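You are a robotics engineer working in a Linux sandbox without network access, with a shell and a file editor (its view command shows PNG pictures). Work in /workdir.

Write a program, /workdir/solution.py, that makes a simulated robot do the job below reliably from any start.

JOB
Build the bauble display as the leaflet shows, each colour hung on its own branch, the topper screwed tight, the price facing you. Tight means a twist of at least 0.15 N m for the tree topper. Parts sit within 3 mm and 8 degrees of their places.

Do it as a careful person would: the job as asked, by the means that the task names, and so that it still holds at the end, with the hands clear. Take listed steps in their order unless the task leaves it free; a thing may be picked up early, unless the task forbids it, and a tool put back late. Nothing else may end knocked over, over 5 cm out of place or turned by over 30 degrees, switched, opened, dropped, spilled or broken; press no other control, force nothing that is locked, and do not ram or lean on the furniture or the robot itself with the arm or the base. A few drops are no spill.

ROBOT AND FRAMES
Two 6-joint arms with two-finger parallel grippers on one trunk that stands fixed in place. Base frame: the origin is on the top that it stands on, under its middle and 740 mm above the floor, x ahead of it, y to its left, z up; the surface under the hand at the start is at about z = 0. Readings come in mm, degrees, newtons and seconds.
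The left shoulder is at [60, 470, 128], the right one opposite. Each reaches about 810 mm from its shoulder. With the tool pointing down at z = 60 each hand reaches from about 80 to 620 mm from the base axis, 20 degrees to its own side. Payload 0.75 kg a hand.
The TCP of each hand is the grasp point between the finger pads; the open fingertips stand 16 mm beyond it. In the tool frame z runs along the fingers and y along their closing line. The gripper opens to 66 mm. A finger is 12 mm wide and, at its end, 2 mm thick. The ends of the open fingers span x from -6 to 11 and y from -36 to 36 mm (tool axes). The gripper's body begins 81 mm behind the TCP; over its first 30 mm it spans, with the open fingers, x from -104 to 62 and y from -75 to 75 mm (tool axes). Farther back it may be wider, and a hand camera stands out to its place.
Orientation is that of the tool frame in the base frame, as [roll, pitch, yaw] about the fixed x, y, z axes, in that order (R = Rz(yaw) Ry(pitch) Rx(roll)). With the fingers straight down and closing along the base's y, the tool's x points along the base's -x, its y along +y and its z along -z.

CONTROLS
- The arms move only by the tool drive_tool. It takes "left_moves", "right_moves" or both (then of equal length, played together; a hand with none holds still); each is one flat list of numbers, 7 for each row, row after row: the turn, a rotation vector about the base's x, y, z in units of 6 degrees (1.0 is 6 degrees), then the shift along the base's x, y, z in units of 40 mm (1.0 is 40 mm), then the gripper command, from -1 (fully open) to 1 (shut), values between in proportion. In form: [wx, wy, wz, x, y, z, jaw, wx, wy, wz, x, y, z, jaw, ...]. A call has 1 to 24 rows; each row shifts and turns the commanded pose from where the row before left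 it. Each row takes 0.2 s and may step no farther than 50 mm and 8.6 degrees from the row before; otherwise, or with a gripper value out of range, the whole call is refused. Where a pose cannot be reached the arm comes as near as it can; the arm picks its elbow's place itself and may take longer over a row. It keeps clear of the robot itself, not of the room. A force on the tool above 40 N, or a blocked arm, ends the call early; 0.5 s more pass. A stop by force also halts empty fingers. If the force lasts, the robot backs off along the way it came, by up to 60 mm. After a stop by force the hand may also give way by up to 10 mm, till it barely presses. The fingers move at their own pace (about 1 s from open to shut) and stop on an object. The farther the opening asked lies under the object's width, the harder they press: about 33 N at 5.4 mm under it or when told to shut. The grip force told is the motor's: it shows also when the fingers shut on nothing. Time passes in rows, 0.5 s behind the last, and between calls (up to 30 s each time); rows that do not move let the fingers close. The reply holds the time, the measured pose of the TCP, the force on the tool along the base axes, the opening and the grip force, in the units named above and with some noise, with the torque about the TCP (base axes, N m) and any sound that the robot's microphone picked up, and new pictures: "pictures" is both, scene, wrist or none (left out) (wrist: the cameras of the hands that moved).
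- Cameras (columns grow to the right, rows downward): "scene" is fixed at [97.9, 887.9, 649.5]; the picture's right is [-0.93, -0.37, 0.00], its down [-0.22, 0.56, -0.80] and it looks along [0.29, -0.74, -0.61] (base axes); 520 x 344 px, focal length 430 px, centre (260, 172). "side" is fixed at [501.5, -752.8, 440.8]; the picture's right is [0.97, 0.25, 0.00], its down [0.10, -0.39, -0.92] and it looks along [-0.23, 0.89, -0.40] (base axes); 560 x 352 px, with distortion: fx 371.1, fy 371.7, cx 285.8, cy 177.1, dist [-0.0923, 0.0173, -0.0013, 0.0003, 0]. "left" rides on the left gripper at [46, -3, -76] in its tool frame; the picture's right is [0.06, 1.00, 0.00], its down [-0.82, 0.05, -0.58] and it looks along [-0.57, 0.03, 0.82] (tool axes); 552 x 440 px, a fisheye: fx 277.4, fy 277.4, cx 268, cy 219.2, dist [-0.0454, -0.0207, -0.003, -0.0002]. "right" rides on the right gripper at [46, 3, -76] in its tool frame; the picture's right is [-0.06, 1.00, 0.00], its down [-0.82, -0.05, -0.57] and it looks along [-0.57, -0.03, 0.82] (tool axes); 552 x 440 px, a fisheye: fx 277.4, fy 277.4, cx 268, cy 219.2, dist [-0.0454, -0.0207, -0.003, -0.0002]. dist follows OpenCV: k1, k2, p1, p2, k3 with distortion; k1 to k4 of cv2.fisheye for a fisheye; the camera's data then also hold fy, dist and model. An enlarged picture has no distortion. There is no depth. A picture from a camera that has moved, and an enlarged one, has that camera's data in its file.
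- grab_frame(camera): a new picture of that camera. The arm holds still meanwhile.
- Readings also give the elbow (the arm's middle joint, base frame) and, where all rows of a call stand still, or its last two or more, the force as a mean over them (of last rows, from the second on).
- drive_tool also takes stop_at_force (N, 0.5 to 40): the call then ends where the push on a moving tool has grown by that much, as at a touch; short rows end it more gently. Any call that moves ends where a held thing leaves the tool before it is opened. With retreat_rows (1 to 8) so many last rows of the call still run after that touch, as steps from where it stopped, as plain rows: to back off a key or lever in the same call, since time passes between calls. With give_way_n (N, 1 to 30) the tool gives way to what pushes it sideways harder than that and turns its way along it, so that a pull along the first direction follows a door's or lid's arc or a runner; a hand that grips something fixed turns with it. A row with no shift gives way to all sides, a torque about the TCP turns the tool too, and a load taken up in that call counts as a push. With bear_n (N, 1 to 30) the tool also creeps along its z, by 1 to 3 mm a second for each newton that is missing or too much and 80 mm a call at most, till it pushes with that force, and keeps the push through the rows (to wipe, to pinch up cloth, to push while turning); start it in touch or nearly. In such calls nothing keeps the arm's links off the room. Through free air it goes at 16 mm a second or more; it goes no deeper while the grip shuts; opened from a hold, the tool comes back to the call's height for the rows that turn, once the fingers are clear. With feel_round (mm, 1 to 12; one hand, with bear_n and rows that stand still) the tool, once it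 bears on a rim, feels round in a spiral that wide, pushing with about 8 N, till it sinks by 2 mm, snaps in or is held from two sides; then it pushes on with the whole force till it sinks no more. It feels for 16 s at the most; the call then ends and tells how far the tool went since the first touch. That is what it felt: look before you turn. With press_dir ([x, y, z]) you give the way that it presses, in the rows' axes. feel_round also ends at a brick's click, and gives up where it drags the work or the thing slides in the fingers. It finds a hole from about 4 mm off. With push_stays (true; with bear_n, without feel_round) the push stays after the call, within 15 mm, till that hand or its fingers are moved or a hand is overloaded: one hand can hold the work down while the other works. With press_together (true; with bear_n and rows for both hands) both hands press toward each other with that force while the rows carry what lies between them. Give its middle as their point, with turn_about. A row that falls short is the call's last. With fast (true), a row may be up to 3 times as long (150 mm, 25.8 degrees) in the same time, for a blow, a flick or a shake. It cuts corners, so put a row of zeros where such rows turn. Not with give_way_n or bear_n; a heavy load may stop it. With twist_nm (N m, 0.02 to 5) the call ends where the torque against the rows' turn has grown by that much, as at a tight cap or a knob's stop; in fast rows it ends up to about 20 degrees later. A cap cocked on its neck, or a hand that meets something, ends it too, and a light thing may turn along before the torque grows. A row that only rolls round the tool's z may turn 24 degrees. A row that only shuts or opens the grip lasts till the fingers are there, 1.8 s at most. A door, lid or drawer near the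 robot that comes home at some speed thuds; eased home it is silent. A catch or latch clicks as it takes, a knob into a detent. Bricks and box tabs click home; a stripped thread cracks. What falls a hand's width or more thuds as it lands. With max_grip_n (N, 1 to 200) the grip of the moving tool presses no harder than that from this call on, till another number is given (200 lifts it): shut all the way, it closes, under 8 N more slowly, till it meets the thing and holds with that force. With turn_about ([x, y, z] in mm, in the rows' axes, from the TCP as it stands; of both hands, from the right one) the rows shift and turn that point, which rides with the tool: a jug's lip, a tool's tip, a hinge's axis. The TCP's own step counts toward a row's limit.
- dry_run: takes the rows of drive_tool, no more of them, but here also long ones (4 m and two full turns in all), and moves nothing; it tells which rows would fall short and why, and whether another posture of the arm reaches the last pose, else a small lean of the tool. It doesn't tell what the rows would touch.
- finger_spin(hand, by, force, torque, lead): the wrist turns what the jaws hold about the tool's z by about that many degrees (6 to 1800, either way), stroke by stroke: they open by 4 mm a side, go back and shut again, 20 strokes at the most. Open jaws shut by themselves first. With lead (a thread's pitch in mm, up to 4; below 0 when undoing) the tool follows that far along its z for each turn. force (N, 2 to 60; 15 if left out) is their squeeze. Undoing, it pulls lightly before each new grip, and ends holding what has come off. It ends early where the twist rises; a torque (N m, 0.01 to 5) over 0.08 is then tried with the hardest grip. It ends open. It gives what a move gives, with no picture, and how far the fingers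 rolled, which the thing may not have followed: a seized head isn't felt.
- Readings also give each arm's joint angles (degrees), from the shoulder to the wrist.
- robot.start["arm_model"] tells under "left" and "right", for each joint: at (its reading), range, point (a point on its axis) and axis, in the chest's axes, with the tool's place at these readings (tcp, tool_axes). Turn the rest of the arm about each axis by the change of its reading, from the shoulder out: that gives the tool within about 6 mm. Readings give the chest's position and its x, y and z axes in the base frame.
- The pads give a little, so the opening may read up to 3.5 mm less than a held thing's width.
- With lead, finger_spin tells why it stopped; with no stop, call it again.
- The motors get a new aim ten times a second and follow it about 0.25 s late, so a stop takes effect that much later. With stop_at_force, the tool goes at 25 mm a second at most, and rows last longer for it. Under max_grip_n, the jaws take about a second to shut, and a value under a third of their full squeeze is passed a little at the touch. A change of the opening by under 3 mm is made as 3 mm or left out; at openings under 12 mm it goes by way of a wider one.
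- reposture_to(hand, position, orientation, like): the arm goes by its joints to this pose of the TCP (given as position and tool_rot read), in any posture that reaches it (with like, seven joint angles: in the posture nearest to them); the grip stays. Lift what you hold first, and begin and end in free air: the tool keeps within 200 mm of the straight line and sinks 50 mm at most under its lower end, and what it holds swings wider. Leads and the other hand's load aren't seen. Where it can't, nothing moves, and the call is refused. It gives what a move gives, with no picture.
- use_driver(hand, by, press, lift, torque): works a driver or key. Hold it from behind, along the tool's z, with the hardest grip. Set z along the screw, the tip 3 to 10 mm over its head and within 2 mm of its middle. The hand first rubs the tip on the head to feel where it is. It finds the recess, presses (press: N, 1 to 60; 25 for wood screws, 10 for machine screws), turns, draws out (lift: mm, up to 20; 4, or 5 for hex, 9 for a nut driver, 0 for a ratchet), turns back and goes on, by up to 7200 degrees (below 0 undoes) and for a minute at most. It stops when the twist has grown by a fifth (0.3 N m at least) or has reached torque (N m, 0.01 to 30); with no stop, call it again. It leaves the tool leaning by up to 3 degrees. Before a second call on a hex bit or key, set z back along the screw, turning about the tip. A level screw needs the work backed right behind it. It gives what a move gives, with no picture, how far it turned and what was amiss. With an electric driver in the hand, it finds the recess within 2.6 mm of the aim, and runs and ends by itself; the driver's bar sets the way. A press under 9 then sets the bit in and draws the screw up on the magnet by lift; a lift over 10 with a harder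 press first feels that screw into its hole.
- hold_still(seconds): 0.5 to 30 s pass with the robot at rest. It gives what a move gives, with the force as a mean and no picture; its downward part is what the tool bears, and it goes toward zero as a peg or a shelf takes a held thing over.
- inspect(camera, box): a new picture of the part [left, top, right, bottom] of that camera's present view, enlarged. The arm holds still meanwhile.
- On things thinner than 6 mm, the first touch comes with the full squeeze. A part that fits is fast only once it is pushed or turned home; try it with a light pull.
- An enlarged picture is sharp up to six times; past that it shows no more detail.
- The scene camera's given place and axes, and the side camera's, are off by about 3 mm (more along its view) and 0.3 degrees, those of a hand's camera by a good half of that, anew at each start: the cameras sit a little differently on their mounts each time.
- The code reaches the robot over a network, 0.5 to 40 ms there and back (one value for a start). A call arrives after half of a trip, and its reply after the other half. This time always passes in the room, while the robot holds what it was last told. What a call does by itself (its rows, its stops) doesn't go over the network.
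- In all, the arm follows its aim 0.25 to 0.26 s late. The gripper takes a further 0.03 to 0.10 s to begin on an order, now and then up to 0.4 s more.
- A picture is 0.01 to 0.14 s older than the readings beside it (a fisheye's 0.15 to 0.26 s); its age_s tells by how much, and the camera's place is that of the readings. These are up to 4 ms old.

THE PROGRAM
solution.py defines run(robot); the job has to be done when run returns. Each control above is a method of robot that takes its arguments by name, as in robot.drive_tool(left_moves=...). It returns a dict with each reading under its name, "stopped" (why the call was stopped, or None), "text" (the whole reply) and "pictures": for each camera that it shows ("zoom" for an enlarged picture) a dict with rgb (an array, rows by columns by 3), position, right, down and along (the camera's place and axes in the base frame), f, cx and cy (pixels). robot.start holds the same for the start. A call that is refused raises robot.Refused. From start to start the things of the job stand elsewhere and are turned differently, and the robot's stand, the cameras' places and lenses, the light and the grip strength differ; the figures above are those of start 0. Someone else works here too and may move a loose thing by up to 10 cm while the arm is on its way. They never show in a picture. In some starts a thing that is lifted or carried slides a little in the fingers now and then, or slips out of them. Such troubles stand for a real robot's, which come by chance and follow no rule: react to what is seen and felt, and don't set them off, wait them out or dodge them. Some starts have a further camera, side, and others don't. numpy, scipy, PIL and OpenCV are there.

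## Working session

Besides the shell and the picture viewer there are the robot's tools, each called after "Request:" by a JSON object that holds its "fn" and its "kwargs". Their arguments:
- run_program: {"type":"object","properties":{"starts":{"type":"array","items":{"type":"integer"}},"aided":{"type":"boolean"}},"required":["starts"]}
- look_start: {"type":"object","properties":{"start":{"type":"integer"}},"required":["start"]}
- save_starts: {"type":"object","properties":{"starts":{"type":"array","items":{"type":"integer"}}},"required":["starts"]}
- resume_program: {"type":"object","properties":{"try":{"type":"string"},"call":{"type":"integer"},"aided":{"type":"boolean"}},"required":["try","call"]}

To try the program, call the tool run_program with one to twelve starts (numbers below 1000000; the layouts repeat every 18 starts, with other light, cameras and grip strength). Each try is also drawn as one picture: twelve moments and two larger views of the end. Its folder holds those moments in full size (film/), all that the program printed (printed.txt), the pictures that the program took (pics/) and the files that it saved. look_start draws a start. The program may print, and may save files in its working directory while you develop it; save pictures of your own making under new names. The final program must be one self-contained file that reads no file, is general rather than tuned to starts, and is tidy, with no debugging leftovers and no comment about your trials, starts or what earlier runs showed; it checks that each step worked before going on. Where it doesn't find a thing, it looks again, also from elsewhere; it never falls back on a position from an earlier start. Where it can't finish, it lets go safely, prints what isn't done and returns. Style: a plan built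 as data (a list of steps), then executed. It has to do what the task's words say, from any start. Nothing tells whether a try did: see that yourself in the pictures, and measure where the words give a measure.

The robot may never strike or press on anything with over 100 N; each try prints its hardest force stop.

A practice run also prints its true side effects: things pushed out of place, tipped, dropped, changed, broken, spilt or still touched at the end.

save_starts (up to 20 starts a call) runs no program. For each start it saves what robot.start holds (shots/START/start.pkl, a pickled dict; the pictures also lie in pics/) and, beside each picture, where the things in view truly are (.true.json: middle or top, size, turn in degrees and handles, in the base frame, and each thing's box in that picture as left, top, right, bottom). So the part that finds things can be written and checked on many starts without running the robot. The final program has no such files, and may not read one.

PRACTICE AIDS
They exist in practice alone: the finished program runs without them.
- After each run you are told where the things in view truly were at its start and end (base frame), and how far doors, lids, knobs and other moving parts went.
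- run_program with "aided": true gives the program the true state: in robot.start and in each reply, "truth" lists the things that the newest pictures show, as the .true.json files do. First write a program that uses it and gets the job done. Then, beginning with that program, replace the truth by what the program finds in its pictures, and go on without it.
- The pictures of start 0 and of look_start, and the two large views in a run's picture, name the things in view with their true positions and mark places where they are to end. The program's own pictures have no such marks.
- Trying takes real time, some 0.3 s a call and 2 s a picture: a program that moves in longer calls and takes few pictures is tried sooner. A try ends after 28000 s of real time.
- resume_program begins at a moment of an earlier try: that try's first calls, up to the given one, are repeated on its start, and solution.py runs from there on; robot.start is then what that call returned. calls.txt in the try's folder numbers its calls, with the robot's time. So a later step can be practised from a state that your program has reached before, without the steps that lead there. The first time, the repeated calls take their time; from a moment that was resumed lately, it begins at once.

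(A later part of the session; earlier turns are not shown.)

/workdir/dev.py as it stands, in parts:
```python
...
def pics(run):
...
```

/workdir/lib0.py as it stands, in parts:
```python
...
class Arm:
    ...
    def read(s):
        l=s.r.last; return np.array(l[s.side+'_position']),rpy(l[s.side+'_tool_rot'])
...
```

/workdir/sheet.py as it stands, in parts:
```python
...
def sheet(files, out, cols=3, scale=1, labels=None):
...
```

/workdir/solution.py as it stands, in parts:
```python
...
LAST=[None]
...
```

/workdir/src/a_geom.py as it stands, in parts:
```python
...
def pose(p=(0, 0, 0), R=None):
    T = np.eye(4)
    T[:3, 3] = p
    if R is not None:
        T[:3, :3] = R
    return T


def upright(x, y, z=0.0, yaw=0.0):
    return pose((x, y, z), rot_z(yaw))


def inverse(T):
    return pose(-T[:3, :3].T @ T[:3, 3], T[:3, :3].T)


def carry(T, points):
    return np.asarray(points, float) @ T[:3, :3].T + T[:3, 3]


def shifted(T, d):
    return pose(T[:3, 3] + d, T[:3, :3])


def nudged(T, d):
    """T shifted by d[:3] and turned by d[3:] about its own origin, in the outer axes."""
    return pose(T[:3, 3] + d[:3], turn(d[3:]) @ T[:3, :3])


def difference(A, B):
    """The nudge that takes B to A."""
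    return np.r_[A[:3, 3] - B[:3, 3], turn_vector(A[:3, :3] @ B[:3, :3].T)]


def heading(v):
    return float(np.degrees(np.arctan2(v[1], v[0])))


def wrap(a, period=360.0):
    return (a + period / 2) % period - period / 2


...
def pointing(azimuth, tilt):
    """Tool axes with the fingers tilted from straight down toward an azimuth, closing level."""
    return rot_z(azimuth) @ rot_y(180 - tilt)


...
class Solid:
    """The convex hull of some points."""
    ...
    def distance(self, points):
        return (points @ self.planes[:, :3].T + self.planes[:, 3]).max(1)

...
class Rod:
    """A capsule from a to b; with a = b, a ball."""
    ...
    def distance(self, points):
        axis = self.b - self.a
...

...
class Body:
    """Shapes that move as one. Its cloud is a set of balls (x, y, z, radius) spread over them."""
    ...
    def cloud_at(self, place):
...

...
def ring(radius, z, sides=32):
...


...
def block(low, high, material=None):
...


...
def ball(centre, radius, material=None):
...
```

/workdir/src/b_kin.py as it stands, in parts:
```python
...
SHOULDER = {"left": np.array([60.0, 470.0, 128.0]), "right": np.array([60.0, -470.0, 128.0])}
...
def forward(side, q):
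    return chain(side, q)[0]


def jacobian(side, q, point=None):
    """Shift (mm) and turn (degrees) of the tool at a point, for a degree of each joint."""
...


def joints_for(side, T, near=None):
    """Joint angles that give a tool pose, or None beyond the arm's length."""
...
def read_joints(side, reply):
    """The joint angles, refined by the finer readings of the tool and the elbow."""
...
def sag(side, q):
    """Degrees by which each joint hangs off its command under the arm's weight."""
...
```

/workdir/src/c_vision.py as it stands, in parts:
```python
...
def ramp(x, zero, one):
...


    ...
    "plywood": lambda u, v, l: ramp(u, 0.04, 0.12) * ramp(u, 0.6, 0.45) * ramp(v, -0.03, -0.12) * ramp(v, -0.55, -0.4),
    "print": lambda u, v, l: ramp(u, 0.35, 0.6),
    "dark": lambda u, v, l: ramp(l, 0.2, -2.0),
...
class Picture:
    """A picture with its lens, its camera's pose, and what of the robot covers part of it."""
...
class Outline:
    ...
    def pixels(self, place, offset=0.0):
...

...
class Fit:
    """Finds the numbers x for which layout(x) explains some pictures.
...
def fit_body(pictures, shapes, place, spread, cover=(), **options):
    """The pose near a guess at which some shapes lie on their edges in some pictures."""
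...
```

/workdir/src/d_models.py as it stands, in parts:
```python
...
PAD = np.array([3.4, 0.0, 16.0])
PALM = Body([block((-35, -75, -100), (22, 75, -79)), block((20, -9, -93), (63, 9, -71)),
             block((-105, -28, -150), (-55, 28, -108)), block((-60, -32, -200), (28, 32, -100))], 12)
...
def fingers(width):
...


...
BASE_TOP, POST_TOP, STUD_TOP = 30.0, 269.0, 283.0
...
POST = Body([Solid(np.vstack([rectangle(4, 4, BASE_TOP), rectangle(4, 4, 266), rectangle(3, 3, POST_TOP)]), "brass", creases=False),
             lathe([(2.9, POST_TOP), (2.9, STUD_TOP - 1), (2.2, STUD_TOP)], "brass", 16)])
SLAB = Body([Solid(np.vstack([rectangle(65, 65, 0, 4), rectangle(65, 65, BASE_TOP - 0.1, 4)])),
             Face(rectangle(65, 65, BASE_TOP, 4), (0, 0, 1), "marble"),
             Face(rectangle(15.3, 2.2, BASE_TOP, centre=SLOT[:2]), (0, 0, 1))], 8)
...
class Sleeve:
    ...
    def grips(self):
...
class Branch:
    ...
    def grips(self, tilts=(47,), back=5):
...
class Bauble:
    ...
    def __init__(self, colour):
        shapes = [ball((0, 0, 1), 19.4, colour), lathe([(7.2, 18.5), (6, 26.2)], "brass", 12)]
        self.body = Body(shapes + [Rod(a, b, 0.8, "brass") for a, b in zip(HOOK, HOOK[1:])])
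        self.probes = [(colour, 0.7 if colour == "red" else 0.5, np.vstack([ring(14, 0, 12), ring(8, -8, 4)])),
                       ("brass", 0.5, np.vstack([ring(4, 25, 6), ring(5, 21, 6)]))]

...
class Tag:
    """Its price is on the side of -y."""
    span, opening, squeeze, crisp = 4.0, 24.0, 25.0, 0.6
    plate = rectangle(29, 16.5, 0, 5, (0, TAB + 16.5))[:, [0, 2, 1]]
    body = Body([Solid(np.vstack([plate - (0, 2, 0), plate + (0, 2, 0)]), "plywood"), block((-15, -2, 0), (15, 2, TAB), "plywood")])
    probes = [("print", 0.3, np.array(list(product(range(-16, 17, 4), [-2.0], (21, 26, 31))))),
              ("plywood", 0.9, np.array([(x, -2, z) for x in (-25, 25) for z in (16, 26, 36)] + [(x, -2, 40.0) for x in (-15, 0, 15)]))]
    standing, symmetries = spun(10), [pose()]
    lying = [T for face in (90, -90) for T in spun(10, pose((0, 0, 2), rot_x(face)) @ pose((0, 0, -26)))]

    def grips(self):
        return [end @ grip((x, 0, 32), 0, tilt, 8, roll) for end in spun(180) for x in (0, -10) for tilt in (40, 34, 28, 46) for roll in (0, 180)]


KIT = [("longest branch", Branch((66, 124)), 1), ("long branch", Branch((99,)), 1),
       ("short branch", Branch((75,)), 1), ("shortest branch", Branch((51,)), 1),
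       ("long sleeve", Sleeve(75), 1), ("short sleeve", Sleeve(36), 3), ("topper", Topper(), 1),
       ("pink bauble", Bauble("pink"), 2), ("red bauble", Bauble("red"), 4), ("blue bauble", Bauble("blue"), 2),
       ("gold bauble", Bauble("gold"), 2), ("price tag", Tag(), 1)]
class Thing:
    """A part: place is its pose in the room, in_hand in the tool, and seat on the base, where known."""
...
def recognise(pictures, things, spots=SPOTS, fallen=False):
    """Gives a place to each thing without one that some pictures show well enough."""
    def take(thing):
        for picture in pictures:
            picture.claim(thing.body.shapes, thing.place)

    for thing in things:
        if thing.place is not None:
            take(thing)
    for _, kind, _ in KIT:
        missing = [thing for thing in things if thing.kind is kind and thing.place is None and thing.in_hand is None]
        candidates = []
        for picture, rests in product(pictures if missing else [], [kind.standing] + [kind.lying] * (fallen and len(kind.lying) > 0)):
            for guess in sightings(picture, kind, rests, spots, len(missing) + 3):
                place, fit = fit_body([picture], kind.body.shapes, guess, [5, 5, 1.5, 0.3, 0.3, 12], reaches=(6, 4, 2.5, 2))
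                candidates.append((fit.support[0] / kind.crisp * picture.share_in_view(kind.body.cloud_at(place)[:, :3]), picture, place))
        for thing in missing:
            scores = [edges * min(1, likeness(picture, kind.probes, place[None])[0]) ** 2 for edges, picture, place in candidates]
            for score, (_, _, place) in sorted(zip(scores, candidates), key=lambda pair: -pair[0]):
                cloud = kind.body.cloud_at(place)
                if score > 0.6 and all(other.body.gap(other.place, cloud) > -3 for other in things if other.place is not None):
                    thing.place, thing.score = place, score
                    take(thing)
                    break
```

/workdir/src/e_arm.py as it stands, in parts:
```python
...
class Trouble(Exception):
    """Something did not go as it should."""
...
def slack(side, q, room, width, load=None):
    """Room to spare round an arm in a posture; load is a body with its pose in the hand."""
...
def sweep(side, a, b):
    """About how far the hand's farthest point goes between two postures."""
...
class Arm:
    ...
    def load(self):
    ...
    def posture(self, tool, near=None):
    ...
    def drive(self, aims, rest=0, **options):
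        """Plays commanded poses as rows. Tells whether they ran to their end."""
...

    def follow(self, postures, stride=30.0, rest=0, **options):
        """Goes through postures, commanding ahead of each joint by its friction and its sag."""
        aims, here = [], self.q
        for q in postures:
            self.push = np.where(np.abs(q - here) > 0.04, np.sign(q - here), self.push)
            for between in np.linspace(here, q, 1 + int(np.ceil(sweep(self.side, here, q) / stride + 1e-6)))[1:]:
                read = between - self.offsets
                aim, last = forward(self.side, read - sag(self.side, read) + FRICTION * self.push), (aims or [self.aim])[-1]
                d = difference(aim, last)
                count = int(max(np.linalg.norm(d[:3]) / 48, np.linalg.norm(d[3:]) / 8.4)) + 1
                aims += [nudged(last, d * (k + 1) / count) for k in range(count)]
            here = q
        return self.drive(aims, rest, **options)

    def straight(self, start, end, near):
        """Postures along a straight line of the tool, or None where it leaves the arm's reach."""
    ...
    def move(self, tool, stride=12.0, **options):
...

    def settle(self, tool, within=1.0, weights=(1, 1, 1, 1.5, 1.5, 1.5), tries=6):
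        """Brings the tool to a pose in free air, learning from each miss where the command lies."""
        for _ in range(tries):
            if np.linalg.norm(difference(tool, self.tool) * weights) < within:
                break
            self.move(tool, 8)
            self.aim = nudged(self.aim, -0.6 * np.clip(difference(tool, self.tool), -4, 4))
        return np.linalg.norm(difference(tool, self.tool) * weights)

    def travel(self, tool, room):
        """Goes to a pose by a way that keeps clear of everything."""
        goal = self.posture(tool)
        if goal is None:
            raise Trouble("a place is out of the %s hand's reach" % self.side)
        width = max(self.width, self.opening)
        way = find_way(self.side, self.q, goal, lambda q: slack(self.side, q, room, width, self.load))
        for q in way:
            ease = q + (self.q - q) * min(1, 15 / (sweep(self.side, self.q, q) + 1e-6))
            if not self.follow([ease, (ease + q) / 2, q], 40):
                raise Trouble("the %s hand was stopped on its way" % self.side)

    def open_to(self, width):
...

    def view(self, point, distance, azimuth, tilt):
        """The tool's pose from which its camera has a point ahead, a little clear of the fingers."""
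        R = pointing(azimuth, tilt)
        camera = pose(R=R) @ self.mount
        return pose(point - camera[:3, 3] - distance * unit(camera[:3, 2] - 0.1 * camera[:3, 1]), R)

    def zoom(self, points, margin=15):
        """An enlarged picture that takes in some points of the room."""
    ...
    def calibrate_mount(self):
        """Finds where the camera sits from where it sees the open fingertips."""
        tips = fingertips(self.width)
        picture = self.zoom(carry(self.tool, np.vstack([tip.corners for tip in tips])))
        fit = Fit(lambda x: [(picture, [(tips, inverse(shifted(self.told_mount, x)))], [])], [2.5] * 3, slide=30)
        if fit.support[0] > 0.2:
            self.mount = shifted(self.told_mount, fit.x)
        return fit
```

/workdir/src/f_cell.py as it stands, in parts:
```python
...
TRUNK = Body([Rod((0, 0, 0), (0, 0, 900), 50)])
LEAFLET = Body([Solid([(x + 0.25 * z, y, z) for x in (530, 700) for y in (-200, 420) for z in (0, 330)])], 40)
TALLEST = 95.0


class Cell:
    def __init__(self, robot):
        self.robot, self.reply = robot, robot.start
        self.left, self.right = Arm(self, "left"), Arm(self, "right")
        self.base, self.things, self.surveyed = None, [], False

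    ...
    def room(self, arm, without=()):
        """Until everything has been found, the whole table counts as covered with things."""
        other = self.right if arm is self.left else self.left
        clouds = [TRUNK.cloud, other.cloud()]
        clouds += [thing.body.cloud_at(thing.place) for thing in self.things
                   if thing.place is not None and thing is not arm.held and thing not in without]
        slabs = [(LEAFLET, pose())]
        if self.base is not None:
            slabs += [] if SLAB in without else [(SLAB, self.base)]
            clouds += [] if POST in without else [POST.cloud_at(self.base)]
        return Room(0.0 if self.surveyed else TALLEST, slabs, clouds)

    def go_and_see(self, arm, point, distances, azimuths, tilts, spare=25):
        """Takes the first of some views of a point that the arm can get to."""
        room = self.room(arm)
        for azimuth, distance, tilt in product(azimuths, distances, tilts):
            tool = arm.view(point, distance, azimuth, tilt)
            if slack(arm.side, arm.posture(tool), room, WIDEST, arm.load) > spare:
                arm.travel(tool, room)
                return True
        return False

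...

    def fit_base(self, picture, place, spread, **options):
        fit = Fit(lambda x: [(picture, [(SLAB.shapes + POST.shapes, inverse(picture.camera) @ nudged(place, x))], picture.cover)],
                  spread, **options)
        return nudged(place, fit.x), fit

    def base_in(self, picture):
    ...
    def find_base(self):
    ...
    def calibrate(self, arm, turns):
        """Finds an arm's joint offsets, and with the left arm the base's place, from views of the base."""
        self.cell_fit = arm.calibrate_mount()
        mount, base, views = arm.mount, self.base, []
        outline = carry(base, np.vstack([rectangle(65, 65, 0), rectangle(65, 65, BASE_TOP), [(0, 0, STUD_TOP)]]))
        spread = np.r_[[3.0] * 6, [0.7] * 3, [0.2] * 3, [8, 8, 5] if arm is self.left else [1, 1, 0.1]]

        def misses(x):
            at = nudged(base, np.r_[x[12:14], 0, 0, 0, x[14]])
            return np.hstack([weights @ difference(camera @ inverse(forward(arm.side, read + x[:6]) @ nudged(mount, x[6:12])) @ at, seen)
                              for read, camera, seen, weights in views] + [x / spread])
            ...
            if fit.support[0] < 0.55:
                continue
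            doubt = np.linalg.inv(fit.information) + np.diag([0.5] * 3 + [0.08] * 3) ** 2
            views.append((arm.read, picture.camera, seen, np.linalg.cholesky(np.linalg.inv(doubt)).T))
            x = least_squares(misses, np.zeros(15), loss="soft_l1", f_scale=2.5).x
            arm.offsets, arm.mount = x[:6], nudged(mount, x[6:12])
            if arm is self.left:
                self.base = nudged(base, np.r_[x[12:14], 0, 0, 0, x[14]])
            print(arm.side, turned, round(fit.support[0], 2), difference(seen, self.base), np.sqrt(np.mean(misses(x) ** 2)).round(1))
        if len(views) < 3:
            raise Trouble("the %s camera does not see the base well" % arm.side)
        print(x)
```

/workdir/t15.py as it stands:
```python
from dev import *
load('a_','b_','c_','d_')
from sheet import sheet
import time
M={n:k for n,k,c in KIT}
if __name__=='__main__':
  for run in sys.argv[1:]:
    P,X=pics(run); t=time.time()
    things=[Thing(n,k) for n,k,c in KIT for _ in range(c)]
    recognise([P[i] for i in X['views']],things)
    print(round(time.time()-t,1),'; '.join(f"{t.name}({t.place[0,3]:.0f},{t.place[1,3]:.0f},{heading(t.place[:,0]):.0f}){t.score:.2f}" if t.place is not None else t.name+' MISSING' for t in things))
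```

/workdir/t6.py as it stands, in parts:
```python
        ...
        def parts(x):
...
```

```bash
cd /workdir && python - <<'E'
s=open('src/c_vision.py').read()
s=s.replace('"print": lambda u, v, l: ramp(u, 0.35, 0.6)','"reddish": lambda u, v, l: ramp(u, 0.3, 0.55)')
open('src/c_vision.py','w').write(s)
s=open('src/d_models.py').read()
s=s.replace('("print", 0.3','("reddish", 0.3').replace('ball((0, 0, 1), 19.4, colour)','ball((0, 0, 1), 19.4, "reddish" if colour in ("red", "pink") else colour)')
s=s.replace('''                place, fit = fit_body([picture], kind.body.shapes, guess,''','''                if isinstance(kind, Tag) and carry(inverse(guess), picture.camera[:3, 3])[1] > 0:
                    guess = guess @ upright(0, -4, 0, 180)
                place, fit = fit_body([picture], kind.body.shapes, guess,''')
open('src/d_models.py','w').write(s)

s=open('src/e_arm.py').read()
s=s.replace('''    def follow(self, postures, stride=30.0, rest=0, **options):
        """Goes through postures, commanding ahead of each joint by its friction and its sag."""''','''    def follow(self, postures, stride=30.0, rest=0, free=True, **options):
        """Goes through postures, commanding ahead of each joint by its friction and its sag.

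        In free air, the miss at the end tells where the command really lies.
        """''')
s=s.replace('''        return self.drive(aims, rest, **options)

    def straight''','''        arrived = self.drive(aims, rest, **options)
        if arrived and free:
            self.aim = nudged(self.aim, 0.35 * np.clip(difference(self.tool, forward(self.side, here)), -4, 4))
        return arrived

    def straight''')
a=s.index('    def settle('); b=s.index('    def travel(')
s=s[:a]+'''    def settle(self, tool, point=PAD, within=0.5, tries=5):
        """Goes to a pose in free air, then trims a point of the hand sideways by the wrist, which has least friction."""
        self.move(tool, 8)
        for _ in range(tries):
            here = carry(self.tool, point)
            miss = (carry(tool, point) - here)[:2]
            if np.linalg.norm(miss) < within:
                break
            J = jacobian(self.side, self.q, here)[:, [0, 3, 4, 5]]
            A = np.vstack([J[:2], 0.6 * J[3:], np.diag([2.0, 0.3, 0.2, 0.1])])
            command = joints_for(self.side, self.aim, self.read)
            command[[0, 3, 4, 5]] += np.linalg.lstsq(A, np.r_[miss, np.zeros(7)], rcond=None)[0]
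            self.drive([forward(self.side, command)])
        return carry(tool, point) - carry(self.tool, point)

'''+s[b:]
s=s.replace('''        for q in way:
            ease = q + (self.q - q) * min(1, 15 / (sweep(self.side, self.q, q) + 1e-6))
            if not self.follow([ease, (ease + q) / 2, q], 40):
''','''        for q in way:
            ease = q + (self.q - q) * min(1, 15 / (sweep(self.side, self.q, q) + 1e-6))
            if not self.follow([ease, (ease + q) / 2, q], 40):
''')
s=s.replace('''    def view(self, point, distance, azimuth, tilt):''','''    def close(self, force):
        self.opening = 0.0
        self.drive([], 1, max_grip_n=force)
        self.drive([], 2)

    def view(self, point, distance, azimuth, tilt, above=0.1):''').replace("0.1 * camera[:3, 1]","above * camera[:3, 1]")
s=s.replace('''        fit = Fit(lambda x: [(picture, [(tips''','''        fit = Fit(lambda x: [(picture, [(tips''').replace('''            self.mount = shifted(self.told_mount, fit.x)
        return fit''','''            self.mount = shifted(self.told_mount, fit.x)''')
open('src/e_arm.py','w').write(s)

s=open('src/f_cell.py').read()
s=s.replace('''LEAFLET = Body([Solid([(x + 0.25 * z, y, z) for x in (530, 700) for y in (-200, 420) for z in (0, 330)])], 40)
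TALLEST = 95.0
''','''LEAFLET = Body([Solid([(x + 0.53 * z, y, z) for x in (518, 700) for y in (-140, 400) for z in (0, 280)])], 40)
TALLEST = 95.0
UNSURVEYED = Body([block((90, -800, 0), (800, -325, TALLEST))], 40)
PARKED = {"left": pose((230, 400, 260), pointing(-20, 10)), "right": pose((230, -280, 250), pointing(20, 10))}
SURVEY = {"left": [((360, 410), 0), ((340, 400), -55), ((230, 220), -50), ((400, 280), -30), ((290, 60), -55), ((450, 50), -60)],
          "right": [((350, -170), 30), ((360, -120), 75), ((330, 30), 65)]}
''')
s=s.replace("self.base, self.things, self.surveyed = None, [], False","self.things = [Thing(name, kind) for name, kind, count in KIT for _ in range(count)]\n        self.base, self.surveyed = None, False")
s=s.replace("slabs = [(LEAFLET, pose())]","slabs = [(LEAFLET, pose()), (UNSURVEYED, pose())]")
s=s.replace("if thing.place is not None and thing is not arm.held and thing not in without]","if thing.place is not None and thing not in without]")
s=s.replace("tilts, spare=25):","tilts, spare=25, above=0.1):").replace("arm.view(point, distance, azimuth, tilt)","arm.view(point, distance, azimuth, tilt, above)")
s=s.replace("        self.cell_fit = arm.calibrate_mount()","        arm.calibrate_mount()")
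s=s.replace('''            print(arm.side, turned, round(fit.support[0], 2), difference(seen, self.base), np.sqrt(np.mean(misses(x) ** 2)).round(1))
''','').replace("        print(x)\n","")
s=s.replace('''    def fit_base(self, picture, place, spread, **options):
        fit = Fit(lambda x: [(picture, [(SLAB.shapes + POST.shapes, inverse(picture.camera) @ nudged(place, x))], picture.cover)],
                  spread, **options)
        return nudged(place, fit.x), fit
''','''    def park(self, arm):
        if np.linalg.norm(difference(arm.tool, PARKED[arm.side])) > 15:
            arm.travel(PARKED[arm.side], self.room(arm))

    def fit_base(self, picture, place, spread, **options):
        return fit_body([picture], SLAB.shapes + POST.shapes, place, spread, self.cover(picture, place), **options)
''')
s+='''
    def cover(self, picture, place, but=None):
        """What may stand between a camera and a place."""
        sight = Rod(picture.camera[:3, 3], place[:3, 3], 70)
        bodies = [(thing.body, thing.place) for thing in self.things if thing.place is not None and thing is not but]
        bodies += [(arm.held.body, arm.tool @ arm.held.in_hand) for arm in (self.left, self.right) if arm.held not in (None, but)]
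        bodies += [(POST, self.base), (SLAB, self.base)] if but else []
        return [(body.shapes, at) for body, at in bodies if sight.distance(body.cloud_at(at)[:, :3]).min() < 0]

    def overview(self, arm, spot, azimuth):
        """A wide picture of the table round a spot, as a list that is empty where the arm can't get there."""
        point = np.array([*spot, 20.0])
        if not self.go_and_see(arm, point, (340, 300, 380), azimuth + np.array([0, -15, 15, -30, 30]), (0, 12), 20, 0.28):
            return []
        return [arm.zoom(point + np.vstack([ring(150, 0, 8), ring(60, 80, 8)]), 2)]

    def survey(self, arm, turned=0):
        return [picture for spot, azimuth in SURVEY[arm.side] for picture in self.overview(arm, spot, azimuth + turned)]

    def find_all(self, pictures, fallen=False):
        """Finds every loose thing whose place isn't known, with more views as long as one is missing."""
        more = product((25, -25, 0), (self.left, self.right))
        while True:
            recognise(pictures, self.things, fallen=fallen)
            missing = [thing.name for thing in self.things if thing.place is None and thing.in_hand is None]
            if not missing:
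                return
            turned, arm = next(more, (None, None))
            if arm is None:
                raise Trouble("not found: " + ", ".join(missing))
            pictures = self.survey(arm, turned)
            self.park(arm)

    def prepare(self):
        """Calibrates both arms on the base and finds all the parts."""
        self.rise()
        self.find_base()
        self.park(self.right)
        self.calibrate(self.left, [(0, 20), (-45, 5), (-40, 30), (45, 30), (50, 5)])
        pictures = self.survey(self.left)
        self.park(self.left)
        self.calibrate(self.right, [(0, 20), (-35, 25), (35, 5), (30, 35), (-15, 35)])
        pictures += self.survey(self.right)
        self.park(self.right)
        self.find_all(pictures)
        self.surveyed = True

    def find_again(self, thing, arm):
        """Looks for a thing that isn't where it was: first near there, then everywhere."""
        spot, thing.place, thing.in_hand, thing.seat = (arm.tool if thing.place is None else thing.place)[:2, 3], None, None, None
        for turned in (0, 40, -40):
            recognise(self.overview(arm, spot, heading(spot - SHOULDER[arm.side][:2]) + turned), self.things, fallen=True)
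            if thing.place is not None:
                return
        self.park(arm)
        self.find_all([], fallen=True)

    def match(self, picture, thing, place, spread, doubt):
        """The pose of a thing that lies within some millimetres of a guess, or None."""
        scale = picture.f / np.linalg.norm(place[:3, 3] - picture.camera[:3, 3])
        found, fit = fit_body([picture], thing.body.shapes, place, spread, self.cover(picture, place, thing),
                              slide=doubt * scale * (doubt > 2), reaches=(14, 10, 6, 4, 2.5, 2))
        note("match", thing.name, picture, fit, found, place)
        return found if fit.counts[0] > 40 and fit.support[0] > 0.55 * thing.kind.crisp else None

    def close_up(self, arm, thing, place, also=()):
        near = thing.body.cloud[:, :3]
        points = carry(place, near[np.linalg.norm(near, axis=1) < 85])
        return arm.zoom(np.vstack([points, points.mean(0) + ring(35, 0, 4), *also]), 25)

    def see(self, arm, thing, doubt=10.0):
        """Renews the place of a thing from where the arm stands. Tells whether it is there."""
        found = self.match(self.close_up(arm, thing, thing.place), thing, thing.place, [doubt / 2, doubt / 2, 2, 0.8, 0.8, doubt], doubt)
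        if found is not None:
            thing.place = found
        return found is not None

    def see_in_hand(self, arm, picture=None):
        """Renews the pose of the held thing, which can slide and swivel between the pads. Tells whether it is there."""
        thing, tool = arm.held, arm.tool
        place = tool @ thing.in_hand
        picture = picture or self.close_up(arm, thing, place)
        lever = np.cross(tool[:3, :3].T, place[:3, 3] - carry(tool, PAD)).T
        B = np.block([[tool[:3, :3], np.radians(lever)], [np.zeros((3, 3)), tool[:3, :3]]]) * [3, 0.7, 3, 1.5, 6, 1.5]
        for doubt in (0, 12):
            found = self.match(picture, thing, place, B @ B.T, doubt)
            if found is not None:
                thing.in_hand = inverse(tool) @ found
                return True
        return False
'''
open('src/f_cell.py','w').write(s)
E
cat > src/g_hands.py <<'E'


# ---------------------------------------------------------------- taking and putting down

def spare(arm, tools, room, width, load=None):
    """The least room round an arm in some poses of its tool."""
    least = np.inf
    for tool in tools:
        least = min(least, slack(arm.side, arm.posture(tool), room, width, load))
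        if least < -20:
            break
    return least


def strain(arm, tool):
    """Grows as a pose gets awkward: a wrist that is twisted or nearly straight, an elbow that is nearly straight."""
    q = arm.posture(tool)
    return np.inf if q is None else abs(q[3]) / 30 + 6 * ramp(abs(q[4]), 25, 5) + 8 * ramp(q[2], 50, 25)


def backed(tool, distance):
    return tool @ pose((0, 0, -distance))


def standoff(thing, tool):
    """The pose from which the fingers go straight in, with their tips just higher than the thing."""
    cloud = thing.body.cloud_at(thing.place)
    rise = (cloud[:, 2] + cloud[:, 3]).max() + 12 - carry(tool, PAD)[2]
    return backed(tool, float(np.clip(rise / max(0.3, -tool[2, 2]), 38, 85)))


def choose_grip(cell, arm, thing, grips, onward=None):
    """The grip with most room to take a thing where it is; onward(grip) tells the room for what follows."""
    room, rated = cell.room(arm, [thing]), []
    room.floor = -12.0
    for hold in grips:
        tool = thing.place @ hold
        lowest = carry(tool, np.vstack([PALM.cloud[:, :3] - 0, fingers(round(thing.kind.opening)).cloud[:, :3]]))[:, 2].min()
        gap = spare(arm, [tool, standoff(thing, tool), shifted(tool, [0, 0, 40])], room, thing.kind.opening)
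        if gap > 1 and lowest > 0:
            gap = min(gap, onward(hold)) if onward else gap
            rated += [(min(gap, 12) - strain(arm, tool) / 2 - 0.002 * len(rated), hold)] if gap > 1 else []
    return max(rated, key=lambda pair: pair[0])[1] if rated else None


def take(cell, arm, thing, hold, lift):
    """One attempt to take a thing. Tells whether the hand has it; if not, its place is known anew."""
    kind, known = thing.kind, thing.place
    arm.opening = kind.opening
    arm.travel(standoff(thing, known @ hold), cell.room(arm))
    if not cell.see(arm, thing):
        cell.find_again(thing, arm)
        return False
    if np.linalg.norm(difference(thing.place, known) * [1, 1, 1, 0, 0, 0.5]) > 12:
        return False
    arm.move(backed(thing.place @ hold, 14), 10)
    if not cell.see(arm, thing, 4):
        arm.move(standoff(thing, known @ hold))
        cell.find_again(thing, arm)
        return False
    tool = thing.place @ hold
    miss = arm.settle(tool, within=0.8, tries=3)
    arm.close(kind.squeeze)
    note("take", thing.name, miss, arm.width)
    arm.held, thing.in_hand, thing.place, rest = thing, inverse(arm.tool) @ thing.place, None, thing.place
    if abs(arm.width - kind.span + 1.5) < 4:
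        arm.move(shifted(tool, [0, 0, lift]), 10)
        if holding(cell, arm):
            return True
    arm.held, thing.in_hand, thing.place = None, None, rest
    arm.open_to(kind.opening)
    arm.move(standoff(thing, tool))
    if not cell.see(arm, thing):
        cell.find_again(thing, arm)
    return False


def holding(cell, arm, picture=None):
    return arm.width > arm.held.kind.span - 6 and cell.see_in_hand(arm, picture)


def pick(cell, arm, thing, grips, onward=None, lift=40):
    """Takes a thing by the best of some grips. Tells False where none of them will do."""
    for _ in range(6):
        hold = choose_grip(cell, arm, thing, grips, onward)
        if hold is None:
            return False
        if take(cell, arm, thing, hold, lift):
            return True
    raise Trouble("the %s hand does not get hold of the %s" % (arm.side, thing.name))


def let_go(cell, arm, place=None, back=45):
    """Opens the hand and draws it back along the fingers."""
    thing = arm.held
    arm.open_to(thing.kind.opening)
    arm.held, thing.place, thing.in_hand = None, arm.tool @ thing.in_hand if place is None else place, None
    arm.move(backed(arm.tool, back), 10)


def free_places(cell, arm, rests):
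    """Poses on the bare table, the roomiest first, at which an arm can put down what it holds."""
    thing, room = arm.held, cell.room(arm)
    room.floor = -100.0
    places = [shifted(rest, [x, y, 0]) for x in range(180, 460, 30) for y in range(-230, 320, 30) for rest in rests]
    places = [place for place in places if arm.posture(place @ inverse(thing.in_hand)) is not None]
    rated = [(room.gap(thing.body, place) - strain(arm, place @ inverse(thing.in_hand)), place) for place in places]
    for gap, place in sorted(rated, key=lambda pair: -pair[0]):
        tool = place @ inverse(thing.in_hand)
        if gap > 8 and spare(arm, [tool, backed(tool, 45), shifted(tool, [0, 0, 40])], room, thing.kind.opening) > 10:
            yield place


def put_down(cell, arm, place):
    thing = arm.held
    arm.travel(shifted(place, [0, 0, 35]) @ inverse(thing.in_hand), cell.room(arm))
    if not holding(cell, arm):
        raise Slipped(arm)
    arm.move(shifted(place, [0, 0, 6]) @ inverse(thing.in_hand), 10)
    arm.move(shifted(place, [0, 0, -2]) @ inverse(thing.in_hand), 3, free=False)
    let_go(cell, arm, place)


class Slipped(Trouble):
    def __init__(self, arm):
        super().__init__("the %s slipped in the %s hand" % (arm.held.name, arm.side))


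def bring_near(cell, thing):
    """The right hand lays a branch where the left one can take it."""
    left, right = cell.left, cell.right
    cell.park(left)
    if not pick(cell, right, thing, thing.kind.grips((0, 15, 30), 0), lift=50):
        raise Trouble("there is no room to take the " + thing.name)
    rests = [upright(0, 0, 7, yaw) for yaw in range(0, 360, 15) if abs(wrap(yaw + 70, 180)) < 36]
    for place in free_places(cell, right, rests):
        tools = [place @ hold for hold in thing.kind.grips()]
        room = cell.room(left)
        room.floor = -100.0
        if any(strain(left, tool) < 2.5 and spare(left, [tool, backed(tool, 45)], room, thing.kind.opening) > 15 for tool in tools):
            put_down(cell, right, place)
            return cell.park(right)
    raise Trouble("there is no room to hand over the " + thing.name)
E
cat > src/h_post.py <<'E'


# ---------------------------------------------------------------- onto the post

def above_stud(cell, thing, base, yaw, height):
    """The tool's pose that has the held thing on the post's axis, its underside at a height over the stud."""
    return base @ upright(0, 0, STUD_TOP + height + thing.kind.half, yaw) @ inverse(thing.in_hand)


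def choose_yaw(cell, thing, seat, extra=(0,)):
    """The turn about the post at which the left hand has most room from the stud down to the seat."""
    arm, room, rated = cell.left, cell.room(cell.left), []
    for symmetry in thing.kind.symmetries:
        yaw = heading((seat @ symmetry)[:, 0])
        heights = np.linspace(10, seat[2, 3] - thing.kind.half - STUD_TOP, 5)
        tools = [above_stud(cell, thing, cell.base, yaw + more, height) for height in heights for more in extra]
        gap = spare(arm, tools + [backed(tools[-1], 45)], room, thing.kind.opening)
        if gap > 0:
            rated.append((min(gap, 12) - max(strain(arm, tool) for tool in tools), yaw))
    if not rated:
        raise Slipped(arm)
    return max(rated)[1]


def sight_post(cell, thing, yaw):
    """The base's pose as the left hand finds it by the post's top, from either side of it."""
    arm, pictures = cell.left, []
    for aside in (18, -18):
        tool = above_stud(cell, thing, cell.base, yaw, 10) @ pose((0, aside, 0))
        arm.move(tool) if pictures else arm.travel(tool, cell.room(arm))
        pictures.append(cell.close_up(arm, thing, arm.tool @ thing.in_hand, [carry(cell.base, [(0, 0, POST_TOP - 35)])]))
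        if not holding(cell, arm, pictures[-1]):
            raise Slipped(arm)
        pictures[-1].cover.append((thing.body.shapes, inverse(arm.mount) @ thing.in_hand, 0.5))
    top, fitted = pose((0, 0, POST_TOP)), [(other.body.shapes, other.place) for other in cell.things if other.seat is not None]
    B = np.block([[np.eye(3), np.radians(np.cross(np.eye(3), -top[:3, 3]).T)], [np.zeros((3, 3)), np.eye(3)]]) * [4, 4, 2, 0.4, 0.4, 0.5]
    base, fit = fit_body(pictures, POST.shapes, cell.base, B @ B.T, fitted, slide=50, reaches=(14, 10, 6, 4, 2.5, 2))
    note("post", pictures, fit, base @ top, cell.base @ top)
    if min(fit.support) < 0.4:
        raise Trouble("the post is not where it was")
    return base


def onto_stud(cell, thing, yaw, depth):
    """Lowers the held thing some way over the stud, and tells the base's pose as it was found."""
    arm = cell.left
    for _ in range(5):
        base = sight_post(cell, thing, yaw)
        mouth = carry(thing.in_hand, (0, 0, -thing.kind.half))
        for _ in range(2):
            miss = arm.settle(above_stud(cell, thing, base, yaw, 3), mouth)
            height = carry(inverse(base) @ arm.tool, mouth)[2] - STUD_TOP
            arm.drive([shifted(arm.aim, [0, 0, -(height + depth) * k / 4]) for k in range(1, 5)], 1)
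            at = carry(inverse(base) @ arm.tool, mouth) - [0, 0, STUD_TOP]
            note("stud", miss, height, at, cell.reply["left_contact_force"])
            if at[2] < -0.45 * depth:
                return base
            arm.move(above_stud(cell, thing, base, yaw, 6), 5, free=False)
    raise Trouble("the %s does not go onto the stud" % thing.name)


def slide_on(cell, thing, seat):
    """Puts a sleeve or a branch on the post and carries it down to its seat."""
    arm, kind = cell.left, thing.kind
    if not pick(cell, arm, thing, kind.grips()):
        bring_near(cell, thing)
        if not pick(cell, arm, thing, kind.grips()):
            raise Trouble("there is no room to take the " + thing.name)
    yaw = choose_yaw(cell, thing, seat)
    base = onto_stud(cell, thing, yaw, 10)

    def lag(height, turned=0.0, stride=4.0):
        tool = above_stud(cell, thing, base, yaw + turned, height)
        arm.move(tool, stride, free=False, rest=1)
        note("down", height, turned, difference(arm.tool, tool), cell.reply["left_contact_force"], cell.reply["stopped"])
        return arm.tool[2, 3] - tool[2, 3]

    bottom = seat[2, 3] - kind.half - STUD_TOP + 1
    for height in np.linspace(max(bottom, -25), bottom, 2 + int((-25 - bottom) / 40)):
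        if not any(lag(height, turned) < 4 for turned in (0, 2, -2, 4, -4)):
            raise Trouble("the %s sticks on the post" % thing.name)
    let_go(cell, arm, base @ upright(0, 0, seat[2, 3], yaw))
    if not cell.see(arm, thing, 6) or abs(carry(inverse(base), thing.place[:3, 3])[2] - seat[2, 3]) > 4:
        raise Trouble("the %s is not on its seat" % thing.name)
    thing.seat = upright(0, 0, seat[2, 3], yaw)
    thing.place = cell.base @ thing.seat
E
cat > exp_common.py <<'E'

import pickle,sys,time,traceback
LOG=[]
class Rec:
    def __init__(s,robot): s.r=robot; s.start=robot.start; s.Refused=robot.Refused; LOG.append(('start',{},robot.start))
    def __getattr__(s,n):
        def f(**k):
            r=getattr(s.r,n)(**k); LOG.append((n,k,{a:b for a,b in r.items() if a not in('pictures','truth')}))
            return r
        return f
np.set_printoptions(precision=1,suppress=True,linewidth=200)
PICS=[]; FITS=[]; STATES={}; LAST=[None]; BASECALL=[0]
_pi=Picture.__init__
def _rec(self,data,tint,camera=None,cover=()):
    _pi(self,data,tint,camera,cover); self.index=len(PICS); PICS.append((data,tint,self.camera,[(p,m) for s,p,m in cover],LAST[0]))
Picture.__init__=_rec
_call=Cell.call
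def _c(self,control,**k):
    r=_call(self,control,**k); LAST[0]=(control,k.get('camera'),self.reply['left_grip_width'],self.reply['right_grip_width'],len(LOG)-1); return r
Cell.call=_c
def ncall(): return BASECALL[0]+len(LOG)-1
def note(*a):
    out=[]
    if a[0]=='match': a=(a[0],a[1],[a[2]],a[3],difference(a[4],a[5]))
    if a[0]=='post': a=(a[0],a[1],a[2],difference(a[3],a[4]))
    for x in a:
        if isinstance(x,list) and x and isinstance(x[0],Picture): out.append('pic'+','.join(str(p.index) for p in x))
        elif isinstance(x,Fit):
            out.append('sup '+','.join('%.2f/%d'%sc for sc in zip(x.support,x.counts))); i=0
            for o,pl in zip(getattr(x,'outlines',[]),x.places(x.x)):
                if len(o.uv): FITS.append((o.picture.index,o.pixels(pl),x.found[i:i+len(o.uv)])); i+=len(o.uv)
        elif isinstance(x,float): out.append('%.1f'%x)
        elif isinstance(x,(list,np.ndarray)): out.append('['+' '.join('%.1f'%v for v in np.ravel(x))+']')
        else: out.append(str(x))
    print(ncall(),*out)
def state(c):
    return dict(base=c.base,surveyed=c.surveyed,things=[(t.place,t.in_hand,t.seat) for t in c.things],n=ncall(),
        arms={a.side:dict(offsets=a.offsets,opening=a.opening,aim=a.aim,push=a.push,tint=a.tint,mount=a.mount,told_mount=a.told_mount,held=a.held and c.things.index(a.held)) for a in (c.left,c.right)})
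def mark(c,name): STATES[name]=state(c); print('== mark',name,ncall())
def restore(robot,run,name):
    import glob
    S,first=pickle.load(open(glob.glob('/workdir/runs/%s*/states.pkl'%run)[0],'rb')); S=S[name]
    now=robot.start; robot.start=first; c=Cell(robot); c.reply=now; BASECALL[0]=S['n']
    c.base,c.surveyed=S['base'],S['surveyed']
    for t,x in zip(c.things,S['things']): t.place,t.in_hand,t.seat=x
    for a in (c.left,c.right):
        a.__dict__.update(S['arms'][a.side]); a.held=None if a.held is None else c.things[a.held]; a.read=read_joints(a.side,now)
    return c
def save(robot,extra=None):
    pickle.dump(LOG,open('log.pkl','wb')); pickle.dump((PICS,dict(extra or {},fits=FITS)),open('pics.pkl','wb')); pickle.dump((STATES,robot.start),open('states.pkl','wb'))
def named(c,name): return [t for t in c.things if t.name==name and t.seat is None]
E
cat > e4.py <<'E'
def run(robot):
    robot=Rec(robot)
    try:
        c=Cell(robot); c.prepare()
        print('; '.join(f"{t.name[:3]}({t.place[0,3]:.0f},{t.place[1,3]:.0f},{heading(t.place[:,0]):.0f}){t.score:.1f}" for t in c.things))
        mark(c,'ready')
        slide_on(c,named(c,'long sleeve')[0],upright(0,0,67.5)); mark(c,'s0')
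        slide_on(c,named(c,'longest branch')[0],upright(0,0,112)); mark(c,'b1')
    except Exception: traceback.print_exc(file=sys.stdout)
    finally: save(robot)
E
cat > ov.py <<'E'
# ov.py RUN out idx... : pictures with their fitted outlines
from dev import *
import cv2
from sheet import sheet
P,X=pickle.load(open(glob.glob(f'/workdir/runs/{sys.argv[1]}*/pics.pkl')[0],'rb'))
ims=[]; idx=[int(i) for i in sys.argv[2:]]
for i in idx:
    im=np.clip(P[i][0]['rgb']/P[i][1]*1.25,0,255).astype(np.uint8).copy()
    if not os.environ.get('RAW'):
      for k,uv,found in X['fits']:
        if k==i:
            for (u,v),f in zip(uv,found): cv2.circle(im,(int(u*16),int(v*16)),12,(0,255,255) if f else (255,0,255),-1,cv2.LINE_AA,4)
    ims.append(im)
n=len(ims); sheet(ims,'v/a.png',min(n,3 if n<=6 else 4),float(os.environ.get('S',0.8 if n<=6 else 0.65)),idx)
E
python t15.py 010_start0 | cut -c400-; ./mk.sh e4.py
```

```text
45,453,82)1.39; red bauble(269,483,81)1.37; blue bauble(365,347,82)1.38; blue bauble(325,473,81)1.00; gold bauble(386,463,81)1.77; gold bauble(248,366,81)1.53; price tag(436,356,-100)1.17
```

Request:
{"fn": "run_program", "kwargs": {"starts": [0]}}

```text
start 0: the program ran to its end; ended at 3 s after 3 calls; force stops 0; side effects: none; picture: runs/013_start0/film.png
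truly, at the start (base frame, mm): marble base middle [373.0, 154.0, 141.0], turned -82.0 degrees; long sleeve middle [444.0, -2.0, 38.0], turned -101.0 degrees; longest branch middle [346.0, -242.0, 7.0], turned 13.0 degrees; hooked bauble middle [256.0, 486.0, 47.0], turned -98.0 degrees; hooked bauble middle [307.0, 418.0, 47.0], turned -98.0 degrees; hooked bauble middle [299.0, 359.0, 47.0], turned -98.0 degrees; hooked bauble middle [434.0, 462.0, 47.0], turned -98.0 degrees; short sleeve middle [158.0, 228.0, 18.0], turned -79.0 degrees; long branch middle [376.0, -155.0, 7.0], turned -4.0 degrees; hooked bauble middle [240.0, 367.0, 47.0], turned -98.0 degrees; hooked bauble middle [375.0, 470.0, 47.0], turned -98.0 degrees; short sleeve middle [355.0, 278.0, 18.0], turned -93.0 degrees; short branch middle [357.0, -102.0, 7.0], turned -1.0 degrees; hooked bauble middle [315.0, 478.0, 47.0], turned -98.0 degrees; hooked bauble middle [359.0, 351.0, 47.0], turned -98.0 degrees; short sleeve middle [401.0, 270.0, 18.0], turned -54.0 degrees
truly, at the end (base frame, mm): marble base middle [373.0, 154.0, 141.0], turned -82.0 degrees; long sleeve middle [444.0, -2.0, 38.0], turned -101.0 degrees; longest branch middle [346.0, -242.0, 7.0], turned 13.0 degrees; hooked bauble middle [256.0, 486.0, 47.0], turned -98.0 degrees; hooked bauble middle [307.0, 418.0, 47.0], turned -98.0 degrees; hooked bauble middle [299.0, 359.0, 47.0], turned -98.0 degrees; hooked bauble middle [434.0, 462.0, 47.0], turned -98.0 degrees; short sleeve middle [158.0, 228.0, 18.0], turned -79.0 degrees; long branch middle [376.0, -155.0, 7.0], turned -4.0 degrees; hooked bauble middle [240.0, 367.0, 47.0], turned -98.0 degrees; hooked bauble middle [375.0, 470.0, 47.0], turned -98.0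 degrees; short sleeve middle [355.0, 278.0, 18.0], turned -93.0 degrees; short branch middle [357.0, -102.0, 7.0], turned -1.0 degrees; hooked bauble middle [315.0, 478.0, 47.0], turned -98.0 degrees; hooked bauble middle [359.0, 351.0, 47.0], turned -98.0 degrees; short sleeve middle [401.0, 270.0, 18.0], turned -54.0 degrees
Traceback (most recent call last):
  File "solution.py", line 1525, in run
    c=Cell(robot); c.prepare()
                   ~~~~~~~~~^^
  File "solution.py", line 1189, in prepare
    self.park(self.right)
    ~~~~~~~~~^^^^^^^^^^^^
  File "solution.py", line 1096, in park
    arm.travel(PARKED[arm.side], self.room(arm))
    ~~~~~~~~~~^^^^^^^^^^^^^^^^^^^^^^^^^^^^^^^^^^
  File "solution.py", line 1000, in travel
    way = find_way(self.side, self.q, goal, lambda q: slack(self.side, q, room, width, self.load))
  File "solution.py", line 881, in find_way
    raise Trouble("no free way for the %s hand" % side)
<run_path>.Trouble: no free way for the right hand
```

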